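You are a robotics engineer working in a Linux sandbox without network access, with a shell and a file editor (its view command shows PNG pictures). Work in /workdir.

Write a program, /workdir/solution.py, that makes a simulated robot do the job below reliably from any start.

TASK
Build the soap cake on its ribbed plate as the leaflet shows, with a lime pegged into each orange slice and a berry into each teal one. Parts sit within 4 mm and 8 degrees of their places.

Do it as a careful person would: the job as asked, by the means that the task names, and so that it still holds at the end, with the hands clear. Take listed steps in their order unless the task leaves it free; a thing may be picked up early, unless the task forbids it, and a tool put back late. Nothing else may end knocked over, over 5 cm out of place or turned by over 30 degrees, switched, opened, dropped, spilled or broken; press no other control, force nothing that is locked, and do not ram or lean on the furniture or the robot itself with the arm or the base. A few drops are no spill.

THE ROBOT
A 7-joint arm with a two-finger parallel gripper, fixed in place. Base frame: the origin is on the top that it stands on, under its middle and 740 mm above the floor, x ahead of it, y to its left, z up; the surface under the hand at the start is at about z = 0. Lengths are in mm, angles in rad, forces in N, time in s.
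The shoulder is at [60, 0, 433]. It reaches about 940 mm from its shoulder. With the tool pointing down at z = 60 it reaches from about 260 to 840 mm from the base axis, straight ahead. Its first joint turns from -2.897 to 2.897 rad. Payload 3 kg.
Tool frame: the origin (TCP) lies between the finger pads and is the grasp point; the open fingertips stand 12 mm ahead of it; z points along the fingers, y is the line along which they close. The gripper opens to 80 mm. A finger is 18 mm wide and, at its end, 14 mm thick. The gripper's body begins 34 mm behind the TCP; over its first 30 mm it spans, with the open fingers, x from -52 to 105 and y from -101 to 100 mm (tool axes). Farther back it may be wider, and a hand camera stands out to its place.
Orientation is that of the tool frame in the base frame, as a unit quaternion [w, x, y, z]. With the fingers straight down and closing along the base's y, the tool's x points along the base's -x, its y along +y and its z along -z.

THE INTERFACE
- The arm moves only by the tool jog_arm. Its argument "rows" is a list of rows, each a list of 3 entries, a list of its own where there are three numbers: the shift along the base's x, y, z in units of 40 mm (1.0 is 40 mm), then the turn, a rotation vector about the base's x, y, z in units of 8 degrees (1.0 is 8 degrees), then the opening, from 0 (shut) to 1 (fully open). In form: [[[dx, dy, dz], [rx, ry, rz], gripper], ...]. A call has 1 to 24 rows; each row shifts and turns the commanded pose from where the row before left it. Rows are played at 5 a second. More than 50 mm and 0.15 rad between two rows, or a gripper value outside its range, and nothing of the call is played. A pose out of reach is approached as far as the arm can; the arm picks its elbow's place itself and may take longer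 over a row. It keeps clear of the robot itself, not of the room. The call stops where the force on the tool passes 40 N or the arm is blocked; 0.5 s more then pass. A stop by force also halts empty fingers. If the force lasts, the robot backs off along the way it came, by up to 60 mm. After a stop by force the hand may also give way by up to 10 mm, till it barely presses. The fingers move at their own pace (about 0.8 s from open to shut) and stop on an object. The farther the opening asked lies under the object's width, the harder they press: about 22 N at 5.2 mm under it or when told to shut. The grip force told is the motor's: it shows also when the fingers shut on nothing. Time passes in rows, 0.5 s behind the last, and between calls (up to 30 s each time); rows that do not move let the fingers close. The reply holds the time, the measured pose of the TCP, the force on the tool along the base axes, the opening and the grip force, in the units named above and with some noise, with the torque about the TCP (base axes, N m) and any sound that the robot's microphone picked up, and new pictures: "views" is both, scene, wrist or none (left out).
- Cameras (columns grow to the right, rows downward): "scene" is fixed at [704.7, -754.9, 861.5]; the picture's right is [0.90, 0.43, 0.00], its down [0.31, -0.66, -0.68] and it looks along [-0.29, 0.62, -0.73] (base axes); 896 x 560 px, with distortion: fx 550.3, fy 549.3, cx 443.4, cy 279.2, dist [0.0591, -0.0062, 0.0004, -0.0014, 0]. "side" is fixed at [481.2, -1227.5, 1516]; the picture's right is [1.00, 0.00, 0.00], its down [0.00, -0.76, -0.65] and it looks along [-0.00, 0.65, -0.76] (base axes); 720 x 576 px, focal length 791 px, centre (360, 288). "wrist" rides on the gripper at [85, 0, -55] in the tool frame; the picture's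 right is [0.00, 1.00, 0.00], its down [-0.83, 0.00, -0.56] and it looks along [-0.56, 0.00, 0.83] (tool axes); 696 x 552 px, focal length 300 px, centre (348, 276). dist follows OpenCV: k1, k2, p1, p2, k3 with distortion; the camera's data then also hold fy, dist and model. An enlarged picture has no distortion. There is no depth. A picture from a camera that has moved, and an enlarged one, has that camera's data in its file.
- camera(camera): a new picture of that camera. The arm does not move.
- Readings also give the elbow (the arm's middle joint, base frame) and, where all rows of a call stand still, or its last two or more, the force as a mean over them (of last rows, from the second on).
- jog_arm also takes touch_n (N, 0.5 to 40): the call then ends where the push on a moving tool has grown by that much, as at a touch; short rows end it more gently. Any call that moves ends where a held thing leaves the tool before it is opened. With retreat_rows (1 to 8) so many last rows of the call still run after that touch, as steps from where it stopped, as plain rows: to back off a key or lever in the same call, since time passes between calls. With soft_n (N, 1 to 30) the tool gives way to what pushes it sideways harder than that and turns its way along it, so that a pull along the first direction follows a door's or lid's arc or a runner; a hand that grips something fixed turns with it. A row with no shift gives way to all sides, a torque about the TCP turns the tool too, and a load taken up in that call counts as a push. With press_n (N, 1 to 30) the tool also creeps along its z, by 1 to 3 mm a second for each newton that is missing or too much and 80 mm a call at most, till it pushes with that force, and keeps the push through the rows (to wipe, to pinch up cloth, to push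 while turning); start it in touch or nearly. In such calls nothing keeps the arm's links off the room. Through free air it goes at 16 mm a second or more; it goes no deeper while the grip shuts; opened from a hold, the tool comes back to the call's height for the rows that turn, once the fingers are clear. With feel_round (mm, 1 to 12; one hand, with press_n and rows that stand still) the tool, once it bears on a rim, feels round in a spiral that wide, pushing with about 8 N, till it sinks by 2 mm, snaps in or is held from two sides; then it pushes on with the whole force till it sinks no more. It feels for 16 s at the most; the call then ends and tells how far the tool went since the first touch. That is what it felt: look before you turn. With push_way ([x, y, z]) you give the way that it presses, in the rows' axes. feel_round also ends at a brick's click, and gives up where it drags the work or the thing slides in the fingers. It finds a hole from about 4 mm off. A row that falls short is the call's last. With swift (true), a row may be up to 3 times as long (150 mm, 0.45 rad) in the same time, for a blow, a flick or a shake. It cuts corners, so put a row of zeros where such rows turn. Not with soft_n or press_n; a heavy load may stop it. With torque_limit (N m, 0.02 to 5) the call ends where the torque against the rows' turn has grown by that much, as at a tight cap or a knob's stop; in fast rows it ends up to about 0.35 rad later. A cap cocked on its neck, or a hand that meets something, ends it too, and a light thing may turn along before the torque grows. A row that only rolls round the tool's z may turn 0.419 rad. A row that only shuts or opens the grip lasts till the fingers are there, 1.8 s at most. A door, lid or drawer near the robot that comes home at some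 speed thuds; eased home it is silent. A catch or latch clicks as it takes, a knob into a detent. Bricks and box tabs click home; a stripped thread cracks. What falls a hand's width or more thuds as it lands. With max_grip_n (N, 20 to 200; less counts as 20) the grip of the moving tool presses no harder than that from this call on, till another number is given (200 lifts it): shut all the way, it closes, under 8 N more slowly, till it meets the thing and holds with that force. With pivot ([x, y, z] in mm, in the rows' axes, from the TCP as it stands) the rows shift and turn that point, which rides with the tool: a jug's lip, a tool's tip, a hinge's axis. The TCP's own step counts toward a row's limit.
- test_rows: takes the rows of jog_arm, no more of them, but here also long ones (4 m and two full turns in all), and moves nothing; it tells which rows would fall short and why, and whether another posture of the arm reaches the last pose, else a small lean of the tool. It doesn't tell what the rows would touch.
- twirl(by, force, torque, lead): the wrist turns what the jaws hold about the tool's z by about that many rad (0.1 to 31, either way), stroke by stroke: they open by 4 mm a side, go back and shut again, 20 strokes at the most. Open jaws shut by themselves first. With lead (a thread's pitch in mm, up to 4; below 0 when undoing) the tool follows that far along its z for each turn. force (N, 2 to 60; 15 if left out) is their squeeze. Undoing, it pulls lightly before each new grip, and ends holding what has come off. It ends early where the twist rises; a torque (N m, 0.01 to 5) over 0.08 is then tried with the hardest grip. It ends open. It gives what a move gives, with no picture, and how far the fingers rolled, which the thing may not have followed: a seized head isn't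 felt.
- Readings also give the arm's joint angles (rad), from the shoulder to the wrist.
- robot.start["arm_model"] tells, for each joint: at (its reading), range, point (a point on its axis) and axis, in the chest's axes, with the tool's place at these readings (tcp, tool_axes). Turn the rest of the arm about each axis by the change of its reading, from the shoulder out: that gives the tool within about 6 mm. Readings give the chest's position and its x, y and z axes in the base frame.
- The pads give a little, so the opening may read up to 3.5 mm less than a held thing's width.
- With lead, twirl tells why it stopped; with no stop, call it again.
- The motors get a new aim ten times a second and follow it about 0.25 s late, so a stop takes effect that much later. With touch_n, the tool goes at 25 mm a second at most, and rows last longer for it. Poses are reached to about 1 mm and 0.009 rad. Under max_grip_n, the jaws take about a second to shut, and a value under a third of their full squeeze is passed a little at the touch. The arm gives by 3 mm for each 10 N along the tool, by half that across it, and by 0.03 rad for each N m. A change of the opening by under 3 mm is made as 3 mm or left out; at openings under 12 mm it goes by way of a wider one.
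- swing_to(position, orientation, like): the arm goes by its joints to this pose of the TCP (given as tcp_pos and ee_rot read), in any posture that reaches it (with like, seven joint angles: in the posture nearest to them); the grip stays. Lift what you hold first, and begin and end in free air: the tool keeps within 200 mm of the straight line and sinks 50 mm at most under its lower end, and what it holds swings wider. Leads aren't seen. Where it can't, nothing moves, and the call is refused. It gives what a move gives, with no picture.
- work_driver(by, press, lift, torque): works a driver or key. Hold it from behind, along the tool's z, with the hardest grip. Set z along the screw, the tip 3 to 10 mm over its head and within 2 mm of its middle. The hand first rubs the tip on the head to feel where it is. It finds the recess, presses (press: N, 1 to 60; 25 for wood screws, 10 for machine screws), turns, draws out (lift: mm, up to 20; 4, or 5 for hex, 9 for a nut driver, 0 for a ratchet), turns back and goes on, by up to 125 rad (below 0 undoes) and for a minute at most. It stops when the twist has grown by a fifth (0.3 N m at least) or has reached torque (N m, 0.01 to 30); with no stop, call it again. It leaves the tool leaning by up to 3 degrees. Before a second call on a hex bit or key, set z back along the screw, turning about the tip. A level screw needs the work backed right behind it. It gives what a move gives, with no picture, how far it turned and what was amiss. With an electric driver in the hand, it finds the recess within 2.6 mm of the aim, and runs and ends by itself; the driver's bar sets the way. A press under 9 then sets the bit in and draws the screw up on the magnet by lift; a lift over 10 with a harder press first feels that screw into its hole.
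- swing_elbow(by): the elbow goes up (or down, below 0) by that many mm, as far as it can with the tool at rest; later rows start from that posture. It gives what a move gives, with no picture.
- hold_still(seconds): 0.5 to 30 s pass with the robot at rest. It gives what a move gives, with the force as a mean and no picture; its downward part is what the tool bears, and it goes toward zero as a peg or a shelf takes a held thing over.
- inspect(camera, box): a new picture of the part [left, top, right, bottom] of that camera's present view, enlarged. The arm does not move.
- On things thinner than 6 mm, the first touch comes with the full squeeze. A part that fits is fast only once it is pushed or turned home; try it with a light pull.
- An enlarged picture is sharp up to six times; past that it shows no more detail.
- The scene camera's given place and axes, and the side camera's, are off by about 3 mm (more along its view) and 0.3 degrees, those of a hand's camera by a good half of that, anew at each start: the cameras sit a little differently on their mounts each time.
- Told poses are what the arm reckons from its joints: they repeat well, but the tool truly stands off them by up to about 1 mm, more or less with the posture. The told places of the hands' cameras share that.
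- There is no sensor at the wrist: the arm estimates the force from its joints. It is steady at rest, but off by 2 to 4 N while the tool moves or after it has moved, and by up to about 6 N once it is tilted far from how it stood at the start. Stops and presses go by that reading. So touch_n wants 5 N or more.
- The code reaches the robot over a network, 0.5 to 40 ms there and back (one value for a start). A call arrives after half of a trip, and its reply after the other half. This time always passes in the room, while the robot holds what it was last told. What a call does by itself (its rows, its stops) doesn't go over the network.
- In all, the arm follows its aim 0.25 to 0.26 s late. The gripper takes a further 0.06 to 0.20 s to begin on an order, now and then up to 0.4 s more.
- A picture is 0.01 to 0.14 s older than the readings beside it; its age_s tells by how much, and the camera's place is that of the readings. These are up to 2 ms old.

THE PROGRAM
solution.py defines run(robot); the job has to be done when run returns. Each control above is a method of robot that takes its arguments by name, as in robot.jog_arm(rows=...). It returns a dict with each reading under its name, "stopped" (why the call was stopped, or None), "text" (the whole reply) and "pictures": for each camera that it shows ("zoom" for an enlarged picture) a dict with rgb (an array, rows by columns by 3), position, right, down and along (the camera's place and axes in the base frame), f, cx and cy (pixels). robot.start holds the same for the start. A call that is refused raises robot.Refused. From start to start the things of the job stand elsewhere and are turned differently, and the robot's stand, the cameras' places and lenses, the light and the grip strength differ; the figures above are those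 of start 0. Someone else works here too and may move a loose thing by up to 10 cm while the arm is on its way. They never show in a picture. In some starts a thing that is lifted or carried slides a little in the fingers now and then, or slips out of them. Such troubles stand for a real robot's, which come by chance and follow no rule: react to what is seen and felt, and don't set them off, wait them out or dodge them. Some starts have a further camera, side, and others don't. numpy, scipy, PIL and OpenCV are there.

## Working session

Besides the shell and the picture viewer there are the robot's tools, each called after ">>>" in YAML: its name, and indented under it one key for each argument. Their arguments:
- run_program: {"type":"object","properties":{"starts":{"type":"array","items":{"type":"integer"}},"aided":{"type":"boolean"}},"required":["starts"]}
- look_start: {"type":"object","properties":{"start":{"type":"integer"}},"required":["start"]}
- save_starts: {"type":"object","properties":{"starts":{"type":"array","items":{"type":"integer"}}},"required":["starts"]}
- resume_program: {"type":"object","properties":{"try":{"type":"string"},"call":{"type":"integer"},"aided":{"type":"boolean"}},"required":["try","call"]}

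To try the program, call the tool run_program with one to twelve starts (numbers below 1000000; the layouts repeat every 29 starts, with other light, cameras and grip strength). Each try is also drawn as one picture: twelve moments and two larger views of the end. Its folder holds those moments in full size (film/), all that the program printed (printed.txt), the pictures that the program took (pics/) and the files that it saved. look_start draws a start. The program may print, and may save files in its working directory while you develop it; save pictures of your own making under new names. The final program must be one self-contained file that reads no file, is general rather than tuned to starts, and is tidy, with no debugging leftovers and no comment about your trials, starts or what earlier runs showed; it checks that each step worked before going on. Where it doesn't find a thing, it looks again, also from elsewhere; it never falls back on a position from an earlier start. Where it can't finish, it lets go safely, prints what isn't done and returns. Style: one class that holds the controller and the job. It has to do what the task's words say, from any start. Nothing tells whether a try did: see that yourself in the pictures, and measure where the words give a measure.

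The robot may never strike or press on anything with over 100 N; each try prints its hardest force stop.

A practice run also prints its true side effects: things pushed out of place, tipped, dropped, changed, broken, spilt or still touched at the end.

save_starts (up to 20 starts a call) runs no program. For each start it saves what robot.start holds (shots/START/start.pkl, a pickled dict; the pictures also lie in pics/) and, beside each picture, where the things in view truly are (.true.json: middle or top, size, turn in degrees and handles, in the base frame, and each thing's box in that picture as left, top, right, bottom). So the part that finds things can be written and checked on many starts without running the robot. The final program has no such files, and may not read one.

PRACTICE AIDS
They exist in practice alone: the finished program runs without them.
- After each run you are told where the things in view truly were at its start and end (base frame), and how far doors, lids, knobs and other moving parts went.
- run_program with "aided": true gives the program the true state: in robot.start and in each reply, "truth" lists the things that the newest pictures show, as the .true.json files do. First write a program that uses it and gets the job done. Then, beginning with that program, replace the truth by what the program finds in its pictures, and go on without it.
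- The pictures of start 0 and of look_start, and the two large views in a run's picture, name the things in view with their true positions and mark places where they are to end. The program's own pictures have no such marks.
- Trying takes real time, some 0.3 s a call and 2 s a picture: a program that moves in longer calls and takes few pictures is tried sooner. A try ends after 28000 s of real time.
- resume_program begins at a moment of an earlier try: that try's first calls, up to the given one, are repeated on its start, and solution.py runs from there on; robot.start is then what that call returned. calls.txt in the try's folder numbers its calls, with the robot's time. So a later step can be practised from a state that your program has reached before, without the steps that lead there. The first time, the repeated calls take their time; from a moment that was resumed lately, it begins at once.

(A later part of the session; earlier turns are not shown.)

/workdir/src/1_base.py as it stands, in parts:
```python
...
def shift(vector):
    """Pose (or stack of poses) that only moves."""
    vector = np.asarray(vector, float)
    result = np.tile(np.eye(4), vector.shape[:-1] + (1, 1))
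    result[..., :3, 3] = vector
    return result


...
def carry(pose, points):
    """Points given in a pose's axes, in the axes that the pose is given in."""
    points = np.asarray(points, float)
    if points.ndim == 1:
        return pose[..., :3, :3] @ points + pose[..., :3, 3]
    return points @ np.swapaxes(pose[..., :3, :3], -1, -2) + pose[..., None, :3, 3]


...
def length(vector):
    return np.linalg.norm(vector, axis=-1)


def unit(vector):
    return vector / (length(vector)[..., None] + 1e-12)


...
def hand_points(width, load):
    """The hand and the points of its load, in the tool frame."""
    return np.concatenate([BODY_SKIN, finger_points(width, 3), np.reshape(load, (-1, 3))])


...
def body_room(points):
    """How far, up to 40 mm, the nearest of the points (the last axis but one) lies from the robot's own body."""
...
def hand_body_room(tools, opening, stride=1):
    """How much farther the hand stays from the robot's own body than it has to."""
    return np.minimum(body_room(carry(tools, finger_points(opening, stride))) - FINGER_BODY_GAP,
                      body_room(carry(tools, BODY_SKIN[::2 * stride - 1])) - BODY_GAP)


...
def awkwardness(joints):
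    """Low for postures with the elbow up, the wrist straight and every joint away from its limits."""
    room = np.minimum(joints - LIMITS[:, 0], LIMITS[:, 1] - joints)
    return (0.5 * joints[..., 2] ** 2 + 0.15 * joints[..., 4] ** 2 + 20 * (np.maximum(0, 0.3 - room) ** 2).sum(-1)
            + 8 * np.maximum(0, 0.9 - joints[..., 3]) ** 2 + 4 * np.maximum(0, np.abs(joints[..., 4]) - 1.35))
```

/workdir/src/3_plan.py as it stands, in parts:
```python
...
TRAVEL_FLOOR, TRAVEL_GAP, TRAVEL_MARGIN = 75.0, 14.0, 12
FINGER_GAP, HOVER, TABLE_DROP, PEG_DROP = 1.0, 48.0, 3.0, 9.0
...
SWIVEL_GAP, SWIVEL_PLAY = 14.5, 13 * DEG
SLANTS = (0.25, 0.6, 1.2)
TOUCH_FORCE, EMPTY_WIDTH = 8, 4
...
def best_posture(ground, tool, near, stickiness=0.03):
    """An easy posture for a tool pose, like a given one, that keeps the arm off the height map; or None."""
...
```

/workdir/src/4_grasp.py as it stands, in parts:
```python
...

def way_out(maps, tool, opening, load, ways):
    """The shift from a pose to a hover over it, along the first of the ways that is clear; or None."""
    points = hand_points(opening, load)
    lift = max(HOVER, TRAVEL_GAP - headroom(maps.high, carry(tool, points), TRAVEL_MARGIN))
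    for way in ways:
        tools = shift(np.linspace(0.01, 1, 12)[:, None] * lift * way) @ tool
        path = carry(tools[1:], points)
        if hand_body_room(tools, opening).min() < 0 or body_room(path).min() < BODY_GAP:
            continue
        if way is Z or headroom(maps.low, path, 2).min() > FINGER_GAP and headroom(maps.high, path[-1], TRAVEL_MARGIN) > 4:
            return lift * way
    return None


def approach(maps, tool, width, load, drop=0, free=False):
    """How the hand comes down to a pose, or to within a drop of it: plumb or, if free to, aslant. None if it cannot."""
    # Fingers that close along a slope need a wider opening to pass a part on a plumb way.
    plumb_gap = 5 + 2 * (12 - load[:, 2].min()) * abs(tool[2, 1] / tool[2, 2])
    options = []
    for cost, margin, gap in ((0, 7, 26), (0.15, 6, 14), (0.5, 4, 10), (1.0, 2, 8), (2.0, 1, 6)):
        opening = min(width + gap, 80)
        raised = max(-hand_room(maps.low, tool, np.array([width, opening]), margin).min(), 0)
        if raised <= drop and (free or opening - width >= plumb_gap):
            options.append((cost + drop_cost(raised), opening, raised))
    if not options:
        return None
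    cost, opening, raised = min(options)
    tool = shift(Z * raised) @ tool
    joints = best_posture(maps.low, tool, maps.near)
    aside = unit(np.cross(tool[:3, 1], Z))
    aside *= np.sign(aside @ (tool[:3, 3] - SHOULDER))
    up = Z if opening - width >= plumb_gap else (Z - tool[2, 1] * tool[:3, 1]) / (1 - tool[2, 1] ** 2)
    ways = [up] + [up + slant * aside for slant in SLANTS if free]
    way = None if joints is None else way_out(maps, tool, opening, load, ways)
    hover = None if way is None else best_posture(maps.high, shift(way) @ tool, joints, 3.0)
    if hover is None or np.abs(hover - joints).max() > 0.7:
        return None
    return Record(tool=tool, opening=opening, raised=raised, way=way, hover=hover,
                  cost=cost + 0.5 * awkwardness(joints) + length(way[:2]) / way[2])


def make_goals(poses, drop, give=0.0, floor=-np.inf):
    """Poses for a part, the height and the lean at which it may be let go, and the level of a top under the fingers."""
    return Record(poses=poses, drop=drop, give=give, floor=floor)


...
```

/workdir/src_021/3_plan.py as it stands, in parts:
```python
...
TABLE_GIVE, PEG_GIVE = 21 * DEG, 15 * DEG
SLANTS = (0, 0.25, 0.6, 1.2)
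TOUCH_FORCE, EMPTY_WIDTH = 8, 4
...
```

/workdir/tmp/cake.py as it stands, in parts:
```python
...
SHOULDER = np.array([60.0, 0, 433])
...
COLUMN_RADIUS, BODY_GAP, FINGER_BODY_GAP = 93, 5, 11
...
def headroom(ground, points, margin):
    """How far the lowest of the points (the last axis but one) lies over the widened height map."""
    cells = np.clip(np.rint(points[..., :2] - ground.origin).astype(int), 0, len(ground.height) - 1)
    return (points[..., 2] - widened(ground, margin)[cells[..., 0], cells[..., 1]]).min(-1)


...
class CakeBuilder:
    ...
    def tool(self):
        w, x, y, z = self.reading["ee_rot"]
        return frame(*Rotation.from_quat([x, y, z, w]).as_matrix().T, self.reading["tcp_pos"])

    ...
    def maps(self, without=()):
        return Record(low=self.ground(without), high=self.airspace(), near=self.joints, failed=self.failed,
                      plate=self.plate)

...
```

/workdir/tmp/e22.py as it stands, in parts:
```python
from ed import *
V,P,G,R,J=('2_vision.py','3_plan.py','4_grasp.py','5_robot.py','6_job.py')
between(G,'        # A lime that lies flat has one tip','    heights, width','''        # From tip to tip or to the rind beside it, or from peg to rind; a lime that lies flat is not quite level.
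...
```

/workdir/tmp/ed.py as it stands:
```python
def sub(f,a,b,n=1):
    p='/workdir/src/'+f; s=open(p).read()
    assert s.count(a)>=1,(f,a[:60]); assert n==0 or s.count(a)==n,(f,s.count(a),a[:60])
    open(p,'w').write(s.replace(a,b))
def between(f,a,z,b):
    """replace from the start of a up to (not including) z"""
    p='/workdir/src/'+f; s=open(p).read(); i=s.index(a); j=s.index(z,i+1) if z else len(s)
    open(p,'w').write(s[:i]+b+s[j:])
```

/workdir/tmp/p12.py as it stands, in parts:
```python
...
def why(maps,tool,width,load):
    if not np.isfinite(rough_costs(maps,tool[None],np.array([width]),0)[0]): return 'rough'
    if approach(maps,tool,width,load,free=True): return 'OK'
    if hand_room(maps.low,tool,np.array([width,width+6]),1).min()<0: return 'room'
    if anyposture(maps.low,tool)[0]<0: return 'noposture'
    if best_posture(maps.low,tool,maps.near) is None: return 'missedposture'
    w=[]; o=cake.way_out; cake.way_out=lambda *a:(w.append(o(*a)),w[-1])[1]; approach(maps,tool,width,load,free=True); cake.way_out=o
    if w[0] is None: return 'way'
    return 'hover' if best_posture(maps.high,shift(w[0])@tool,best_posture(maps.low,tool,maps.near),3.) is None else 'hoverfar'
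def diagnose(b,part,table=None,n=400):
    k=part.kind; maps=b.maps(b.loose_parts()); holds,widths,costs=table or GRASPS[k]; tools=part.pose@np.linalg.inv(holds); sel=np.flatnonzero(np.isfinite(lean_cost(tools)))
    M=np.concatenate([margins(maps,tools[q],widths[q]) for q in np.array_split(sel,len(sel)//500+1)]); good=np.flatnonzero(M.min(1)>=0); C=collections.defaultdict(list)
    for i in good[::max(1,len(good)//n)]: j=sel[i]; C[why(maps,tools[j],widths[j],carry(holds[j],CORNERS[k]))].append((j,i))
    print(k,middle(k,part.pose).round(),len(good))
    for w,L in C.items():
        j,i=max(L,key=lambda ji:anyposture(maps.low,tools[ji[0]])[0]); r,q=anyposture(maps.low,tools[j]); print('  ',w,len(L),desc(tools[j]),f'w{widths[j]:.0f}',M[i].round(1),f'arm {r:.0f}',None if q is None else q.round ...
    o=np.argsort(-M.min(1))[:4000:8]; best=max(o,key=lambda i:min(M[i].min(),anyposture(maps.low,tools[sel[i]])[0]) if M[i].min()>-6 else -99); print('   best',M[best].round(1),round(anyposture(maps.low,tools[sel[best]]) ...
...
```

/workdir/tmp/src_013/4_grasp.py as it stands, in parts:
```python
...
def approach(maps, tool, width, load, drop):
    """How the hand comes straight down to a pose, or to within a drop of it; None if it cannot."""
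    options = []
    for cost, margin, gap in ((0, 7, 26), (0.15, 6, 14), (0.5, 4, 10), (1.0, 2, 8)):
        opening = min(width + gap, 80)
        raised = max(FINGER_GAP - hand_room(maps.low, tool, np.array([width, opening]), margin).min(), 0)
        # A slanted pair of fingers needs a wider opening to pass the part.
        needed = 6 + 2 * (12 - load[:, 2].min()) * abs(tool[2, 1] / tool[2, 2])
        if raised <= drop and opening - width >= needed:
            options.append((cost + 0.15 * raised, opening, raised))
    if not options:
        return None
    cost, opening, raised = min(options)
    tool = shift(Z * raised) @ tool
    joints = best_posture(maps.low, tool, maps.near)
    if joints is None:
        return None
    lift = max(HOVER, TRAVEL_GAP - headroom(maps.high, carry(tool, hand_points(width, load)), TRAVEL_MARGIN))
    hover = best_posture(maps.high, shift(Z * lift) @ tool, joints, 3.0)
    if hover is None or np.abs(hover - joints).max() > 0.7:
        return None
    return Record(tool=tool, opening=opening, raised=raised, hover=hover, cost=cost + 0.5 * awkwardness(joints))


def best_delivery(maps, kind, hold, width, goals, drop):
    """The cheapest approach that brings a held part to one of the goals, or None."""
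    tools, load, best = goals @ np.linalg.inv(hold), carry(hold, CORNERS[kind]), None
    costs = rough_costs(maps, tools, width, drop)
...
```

```bash
cd /workdir/tmp && python - <<'E'
from ed import *
f='4_grasp.py'
between(f,'def way_out','def approach','''def ways_out(maps, tool, opening, load, up, slants):
    """Clear shifts from a pose to a hover over it: along the way up, then slanting away from the robot."""
    points = hand_points(opening, load)
    lift = max(HOVER, TRAVEL_GAP - headroom(maps.high, carry(tool, points), TRAVEL_MARGIN))
    aside = unit(np.cross(tool[:3, 1], Z))
    for slant in slants:
        way = lift * (up + slant * aside * np.sign(aside @ (tool[:3, 3] - SHOULDER)))
        tools = shift(np.linspace(0.01, 1, 12)[:, None] * way) @ tool
        path = carry(tools[1:], points)
        if hand_body_room(tools, opening).min() < 0 or body_room(path).min() < BODY_GAP:
            continue
        if not way[:2].any() or (headroom(maps.low, path, 2).min() > FINGER_GAP
                                 and headroom(maps.high, path[-1], TRAVEL_MARGIN) > 4):
            yield way


''')
between(f,'    aside = unit(np.cross(tool[:3, 1], Z))\n    aside *=','def make_goals','''    if joints is None:
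        return None
    up = Z if opening - width >= plumb_gap else (Z - tool[2, 1] * tool[:3, 1]) / (1 - tool[2, 1] ** 2)
    for way in ways_out(maps, tool, opening, load, up, SLANTS if free else (0,)):
        hover = best_posture(maps.high, shift(way) @ tool, joints, 3.0)
        if hover is not None and np.abs(hover - joints).max() < 0.7:
            return Record(tool=tool, opening=opening, raised=raised, way=way, hover=hover,
                          cost=cost + 0.5 * awkwardness(joints) + length(way[:2]) / way[2])
    return None


''')
sub('3_plan.py','SLANTS = (0.25, 0.6, 1.2)','SLANTS = (0, 0.25, 0.6, 1.2)')
s=open('p12.py').read()
a=s.index('    w=[]; o='); z=s.index('def diagnose')
s=s[:a]+'''    w=[]; o=cake.ways_out; cake.ways_out=lambda *a:(w.extend(o(*a)),w)[1]; approach(maps,tool,width,load,free=True); cake.ways_out=o
    if not w: return 'way'
    j=best_posture(maps.low,tool,maps.near); H=[best_posture(maps.high,shift(x)@tool,j,3.) for x in w]
    return 'hover '+' '.join(f'{length(x[:2])/x[2]:.1f}:'+('-' if h is None else f'{np.abs(h-j).max():.1f}') for x,h in zip(w,H))
'''+s[z:]
open('p12.py','w').write(s)
E
sh build.sh; timeout 570 python p12.py | cut -c1-160 | head -40
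```

```text
lime [182. -30.  14.] 18
   hover 0.4:1.1 0.7:1.2 1.2:1.1 1 lean 23 cam -14 sl 18 w31 [0.5 9.1 0.3] arm 35 [ 0.3  0.8 -0.4  2.7 -2.1 -0.  -0.8]
   hover 0.4:- 0.7:1.2 1.2:1.1 2 lean 25 cam -17 sl 18 w31 [1.  5.  0.9] arm 35 [ 0.4  0.8 -0.5  2.7 -1.9 -0.1 -0.9]
   hover 0.3:- 0.4:- 0.7:1.5 1.2:1.4 1 lean 27 cam -19 sl 18 w31 [0.9 0.3 3.8] arm 35 [ 0.5  0.9 -0.6  2.7 -1.8 -0.3 -1. ]
   hover 0.4:1.3 0.7:1.3 1 lean 18 cam -10 sl 14 w31 [ 0.1 16.3  0. ] arm 25 [-0.1  0.7 -0.1  2.7 -2.2  0.2 -0.9]
   hover 0.4:1.4 0.7:1.4 1.2:1.0 1 lean 18 cam -10 sl 14 w31 [ 2.  18.2  0.5] arm 25 [-0.1  0.7 -0.1  2.7 -2.2  0.2 -0.9]
   hover 0.4:1.3 0.7:1.3 1.2:1.0 1 lean 19 cam -13 sl 14 w31 [ 2.  13.6  0.7] arm 30 [ 0.   0.7 -0.2  2.7 -2.2  0.1 -0.9]
   hover 0.3:1.0 0.4:1.1 0.7:1.1 1.2:1.1 1 lean 19 cam -13 sl 14 w31 [ 1.5 13.   3.1] arm 32 [-0.   0.7 -0.2  2.7 -2.1  0.1 -0.9]
   hover 0.4:1.1 0.7:1.1 1.2:1.1 1 lean 21 cam -15 sl 14 w31 [0.4 7.3 0.5] arm 33 [ 0.1  0.8 -0.3  2.7 -2.2 -0.  -0.8]
   hover 0.2:1.0 0.6:1.0 1.2:1.1 1 lean 21 cam -15 sl 14 w31 [2.2 9.2 1.1] arm 34 [ 0.1  0.8 -0.3  2.7 -2.1  0.  -1. ]
   hover 0.3:1.1 0.4:1.1 0.7:1.2 1.2:1.1 1 lean 21 cam -15 sl 14 w31 [1.6 8.5 3.4] arm 35 [ 0.1  0.8 -0.3  2.7 -2.1  0.  -1. ]
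   hover 0.3:1.1 0.4:1.2 0.7:0.9 1 lean 21 cam -15 sl 14 w31 [0.9 7.9 5.7] arm 35 [ 0.1  0.8 -0.3  2.7 -2.   0.  -1. ]
   hover 0.2:0.9 0.6:1.5 1.2:1.1 1 lean 23 cam -18 sl 14 w31 [2.7 4.9 1.6] arm 35 [ 0.2  0.8 -0.4  2.7 -2.  -0.1 -1. ]
   hover 0.3:0.9 0.4:0.9 0.7:1.1 1.2:1.1 1 lean 23 cam -18 sl 14 w31 [0.1 2.3 3.2] arm 35 [ 0.2  0.8 -0.4  2.7 -2.  -0.1 -1. ]
   hover 0.0:0.9 0.2:0.9 0.6:1.4 1.2:1.1 1 lean 23 cam -18 sl 14 w31 [1.9 4.1 3.9] arm 35 [ 0.2  0.8 -0.4  2.7 -2.  -0.1 -1. ]
   hover 0.3:1.0 0.4:1.0 0.7:1.0 1.2:1.1 1 lean 23 cam -18 sl 14 w31 [1.2 3.4 6.1] arm 35 [ 0.2  0.8 -0.4  2.7 -2.  -0.1 -1. ]
   hover 0.3:1.0 0.4:1.0 0.7:0.9 1 lean 23 cam -18 sl 14 w31 [0.4 2.6 8.4] arm 35 [ 0.2  0.8 -0.4  2.7 -1.9 -0.1 -1.1]
   hover 0.2:- 0.6:1.8 1.2:1.3 1 lean 25 cam -20 sl 14 w31 [3.3 0.8 2.2] arm 35 [ 0.3  0.9 -0.5  2.7 -1.9 -0.2 -1.1]
   best [1.9 4.1 3.9] 35 lean 23 cam -18 sl 14 w31
   aside None
berry [200.  45.   9.] 19
   hover 0.0:0.8 0.2:0.9 0.6:1.1 1.2:0.9 1 lean 14 cam -14 sl -0 w21 [1.6 7.2 8.8] arm 35 [0.4 0.7 0.  2.7 2.2 0.2 1.7]
   hover 0.0:0.8 0.2:0.9 0.6:1.0 1.2:1.0 1 lean 14 cam -14 sl -0 w21 [2.2 7.8 6.5] arm 35 [0.4 0.7 0.  2.7 2.2 0.2 1.7]
   hover 0.0:1.0 0.2:1.2 0.6:1.3 1.2:1.4 1 lean 14 cam -14 sl -0 w21 [2.9 8.4 4.3] arm 34 [0.4 0.7 0.  2.7 2.2 0.2 1.7]
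   hover 0.0:0.7 0.2:0.9 0.6:1.0 1.2:1.0 1 lean 14 cam -14 sl -0 w21 [3.5 9.1 2. ] arm 29 [ 0.5  0.7 -0.   2.7  2.2  0.2  1.8]
   hover 0.0:0.9 0.2:1.0 0.6:1.1 1.2:1.0 1 lean 14 cam -14 sl -0 w21 [ 1.7  7.3 17.5] arm 35 [0.4 0.8 0.1 2.7 2.2 0.1 1.5]
   hover 0.0:0.9 0.2:1.0 0.6:1.1 1.2:0.9 2 lean 14 cam -14 sl -0 w21 [ 2.3  7.9 15.1] arm 35 [0.5 0.8 0.  2.7 2.2 0.1 1.5]
   hover 0.0:1.2 0.2:1.3 0.6:1.4 1.2:4.6 1 lean 14 cam -14 sl -0 w21 [ 0.   5.6 11.9] arm 35 [0.5 0.8 0.  2.7 2.2 0.2 1.5]
   hover 0.0:0.9 0.2:1.1 0.6:1.1 1.2:0.9 1 lean 14 cam -14 sl -0 w21 [ 2.9  8.5 12.7] arm 35 [0.5 0.7 0.  2.7 2.2 0.1 1.5]
   hover 0.0:1.1 0.2:1.3 0.6:1.4 1.2:4.6 1 lean 14 cam -14 sl -0 w21 [1.3 6.8 7.1] arm 33 [0.5 0.8 0.  2.7 2.2 0.2 1.6]
   hover 0.0:1.2 0.2:1.3 0.6:1.4 1.2:4.7 1 lean 14 cam -14 sl -0 w21 [4.2 9.8 7.8] arm 35 [0.5 0.7 0.  2.7 2.2 0.2 1.5]
   noposture 8 lean 7 cam -7 sl -0 w21 [ 0.5 18.9  9.7] arm -99 None
   best [4.2 9.8 7.8] 35 lean 14 cam -14 sl -0 w21
   aside None
lime [167. -37.  17.] 1
   hover 0.2:- 0.6:3.9 1.2:4.2 1 lean 27 cam -27 sl 0 w12 [12.1  0.9  0.3] arm 35 [ 0.3  1.  -0.6  2.7 -1.9 -0.5 -1.4]
   best [12.1  0.9  0.3] 35 lean 27 cam -27 sl 0 w12
   aside None
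lime [195. -40.  25.] 60
   hover 0.0:- 0.2:- 0.6:4.0 1.2:4.2 3 lean 25 cam -25 sl -0 w46 [6.4 0.7 7.8] arm 35 [ 0.2  1.  -0.6  2.7 -1.8 -0.5 -1.4]
```

```bash
cd /workdir && ls -la . src tmp | head -120 && wc -l src/*.py && cat solution.py | head -30
```

```text
.:
total 52
drwxr-xr-x 11 agent agent 4096 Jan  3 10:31 .
drwxr-xr-x 22 root  root  4096 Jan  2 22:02 ..
drwxr-xr-x  2 agent agent 4096 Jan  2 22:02 pics
drwxr-xr-x 74 agent agent 4096 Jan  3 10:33 runs
drwxr-xr-x 31 agent agent 4096 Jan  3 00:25 shots
-rw-r--r--  1 agent agent   70 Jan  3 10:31 solution.py
drwxr-xr-x  2 agent agent 4096 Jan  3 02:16 src
drwxr-xr-x  2 agent agent 4096 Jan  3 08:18 src_015
drwxr-xr-x  2 agent agent 4096 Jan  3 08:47 src_017
drwxr-xr-x  2 agent agent 4096 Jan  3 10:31 src_021
drwxr-xr-x  3 agent agent 4096 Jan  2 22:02 start0
drwxr-xr-x  4 agent agent 4096 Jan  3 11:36 tmp

src:
total 108
drwxr-xr-x  2 agent agent  4096 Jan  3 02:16 .
drwxr-xr-x 11 agent agent  4096 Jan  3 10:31 ..
-rw-r--r--  1 agent agent 12074 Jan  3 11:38 1_base.py
-rw-r--r--  1 agent agent 23031 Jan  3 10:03 2_vision.py
-rw-r--r--  1 agent agent  6807 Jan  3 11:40 3_plan.py
-rw-r--r--  1 agent agent 14737 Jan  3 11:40 4_grasp.py
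-rw-r--r--  1 agent agent 12970 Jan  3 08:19 5_robot.py
-rw-r--r--  1 agent agent 18685 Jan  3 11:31 6_job.py
-rw-r--r--  1 agent agent    48 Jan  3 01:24 9_run.py

tmp:
total 91696
drwxr-xr-x  4 agent agent    4096 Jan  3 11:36 .
drwxr-xr-x 11 agent agent    4096 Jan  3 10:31 ..
drwxr-xr-x  2 agent agent    4096 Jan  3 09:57 __pycache__
-rw-r--r--  1 agent agent     852 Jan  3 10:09 a.log
-rw-r--r--  1 agent agent     480 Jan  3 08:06 a1.py
-rw-r--r--  1 agent agent    1806 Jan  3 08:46 a10.py
-rw-r--r--  1 agent agent     702 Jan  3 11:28 a11.py
-rw-r--r--  1 agent agent    1273 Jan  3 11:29 a12.py
-rw-r--r--  1 agent agent    1611 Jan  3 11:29 a13.py
-rw-r--r--  1 agent agent     581 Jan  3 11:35 a14.py
-rw-r--r--  1 agent agent     940 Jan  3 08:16 a2.py
-rw-r--r--  1 agent agent    1276 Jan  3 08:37 a3.py
-rw-r--r--  1 agent agent     583 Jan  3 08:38 a4.py
-rw-r--r--  1 agent agent    1253 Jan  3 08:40 a5.py
-rw-r--r--  1 agent agent    1448 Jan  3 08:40 a6.py
-rw-r--r--  1 agent agent     667 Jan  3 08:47 a7.py
-rw-r--r--  1 agent agent    1195 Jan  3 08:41 a8.py
-rw-r--r--  1 agent agent     598 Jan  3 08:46 a9.py
-rw-r--r--  1 agent agent    1546 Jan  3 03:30 an_probe.py
-rw-r--r--  1 agent agent    1676 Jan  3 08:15 an_probe2.py
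-rw-r--r--  1 agent agent     984 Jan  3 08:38 an_ref.py
-rw-r--r--  1 agent agent     894 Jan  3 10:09 b.log
-rw-r--r--  1 agent agent      45 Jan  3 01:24 build.sh
-rw-r--r--  1 agent agent    4141 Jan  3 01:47 bundle.py
-rw-r--r--  1 agent agent   88352 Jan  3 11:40 cake.py
-rw-r--r--  1 agent agent    2931 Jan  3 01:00 cal.py
-rw-r--r--  1 agent agent     334 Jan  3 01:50 cal0.pkl
-rw-r--r--  1 agent agent     334 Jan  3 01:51 cal1.pkl
-rw-r--r--  1 agent agent     334 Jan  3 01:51 cal12.pkl
-rw-r--r--  1 agent agent     334 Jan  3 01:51 cal17.pkl
-rw-r--r--  1 agent agent     334 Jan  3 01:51 cal2.pkl
-rw-r--r--  1 agent agent    1746 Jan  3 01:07 cal2.py
-rw-r--r--  1 agent agent     334 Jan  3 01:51 cal21.pkl
-rw-r--r--  1 agent agent     334 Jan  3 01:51 cal22.pkl
-rw-r--r--  1 agent agent     334 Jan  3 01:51 cal24.pkl
-rw-r--r--  1 agent agent     334 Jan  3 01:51 cal25.pkl
-rw-r--r--  1 agent agent     334 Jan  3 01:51 cal27.pkl
-rw-r--r--  1 agent agent     334 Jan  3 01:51 cal28.pkl
-rw-r--r--  1 agent agent     334 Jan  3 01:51 cal6.pkl
-rw-r--r--  1 agent agent     334 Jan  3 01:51 cal7.pkl
-rw-r--r--  1 agent agent    1732 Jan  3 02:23 dbg.py
-rw-r--r--  1 agent agent    1448 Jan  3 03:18 dev_probe.py
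-rw-r--r--  1 agent agent    1118 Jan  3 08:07 dev_probe2.py
-rw-r--r--  1 agent agent    6491 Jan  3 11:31 dev_run.py
-rw-r--r--  1 agent agent    1571 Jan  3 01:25 dev_survey.py
-rw-r--r--  1 agent agent     480 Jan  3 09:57 dev_watch.py
-rw-r--r--  1 agent agent   15244 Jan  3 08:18 e1.py
-rw-r--r--  1 agent agent    6587 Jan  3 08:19 e2.py
-rw-r--r--  1 agent agent    1545 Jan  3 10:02 e20.py
-rw-r--r--  1 agent agent    7347 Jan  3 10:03 e21.py
-rw-r--r--  1 agent agent    2527 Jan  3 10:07 e22.py
-rw-r--r--  1 agent agent    1135 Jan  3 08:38 e3.py
-rw-r--r--  1 agent agent    2332 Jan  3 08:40 e4.py
-rw-r--r--  1 agent agent    2526 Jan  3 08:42 e5.py
-rw-r--r--  1 agent agent    2039 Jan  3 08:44 e6.py
-rw-r--r--  1 agent agent     400 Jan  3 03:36 ed.py
-rw-r--r--  1 agent agent    2745 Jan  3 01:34 ev.py
-rw-r--r--  1 agent agent    1098 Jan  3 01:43 ev2.py
-rw-r--r--  1 agent agent    1212 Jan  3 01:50 ev3.py
-rw-r--r--  1 agent agent    1427 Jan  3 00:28 geo.py
-rw-r--r--  1 agent agent     176 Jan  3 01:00 he3.npy
-rw-r--r--  1 agent agent    1786 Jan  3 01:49 he_all.pkl
-rw-r--r--  1 agent agent    2061 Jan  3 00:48 kin.py
-rw-r--r--  1 agent agent    1287 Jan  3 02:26 leaf.py
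-rw-r--r--  1 agent agent    2461 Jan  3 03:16 lg.py
-rw-r--r--  1 agent agent   21559 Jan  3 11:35 m0.png
-rw-r--r--  1 agent agent 1161377 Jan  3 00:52 m1.png
-rw-r--r--  1 agent agent 2623406 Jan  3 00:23 m2.png
-rw-r--r--  1 agent agent    3624 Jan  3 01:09 mot.py
-rw-r--r--  1 agent agent     835 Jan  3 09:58 p1.py
-rw-r--r--  1 agent agent     797 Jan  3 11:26 p10.py
-rw-r--r--  1 agent agent     705 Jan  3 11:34 p11.py
-rw-r--r--  1 agent agent    2244 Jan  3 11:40 p12.py
-rw-r--r--  1 agent agent     826 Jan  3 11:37 p13.py
-rw-r--r--  1 agent agent     972 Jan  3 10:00 p2.py
-rw-r--r--  1 agent agent     685 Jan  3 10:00 p3.py
-rw-r--r--  1 agent agent     853 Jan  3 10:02 p4.py
-rw-r--r--  1 agent agent    1411 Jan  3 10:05 p5.py
-rw-r--r--  1 agent agent    1467 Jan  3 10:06 p6.py
-rw-r--r--  1 agent agent     956 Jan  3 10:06 p7.py
-rw-r--r--  1 agent agent    1085 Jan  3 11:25 p8.py
-rw-r--r--  1 agent agent    2267 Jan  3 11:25 p9.py
-rw-r--r--  1 agent agent 6919443 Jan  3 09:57 pads.pkl
-rw-r--r--  1 agent agent 1608297 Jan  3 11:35 probe2.pkl
-rw-r--r--  1 agent agent     478 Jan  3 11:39 s1.txt
-rw-r--r--  1 agent agent     667 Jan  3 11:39 s2.txt
-rw-r--r--  1 agent agent    3932 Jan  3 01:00 shapefit.py
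-rw-r--r--  1 agent agent     538 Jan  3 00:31 sheet.py
-rw-r--r--  1 agent agent    3288 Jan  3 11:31 sim.py
drwxr-xr-x  2 agent agent    4096 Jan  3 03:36 src_013
  277 src/1_base.py
  433 src/2_vision.py
  142 src/3_plan.py
  273 src/4_grasp.py
  243 src/5_robot.py
  364 src/6_job.py
    3 src/9_run.py
 1735 total
import sys; sys.path.insert(0,'/workdir/tmp')
from dev_run import run
```

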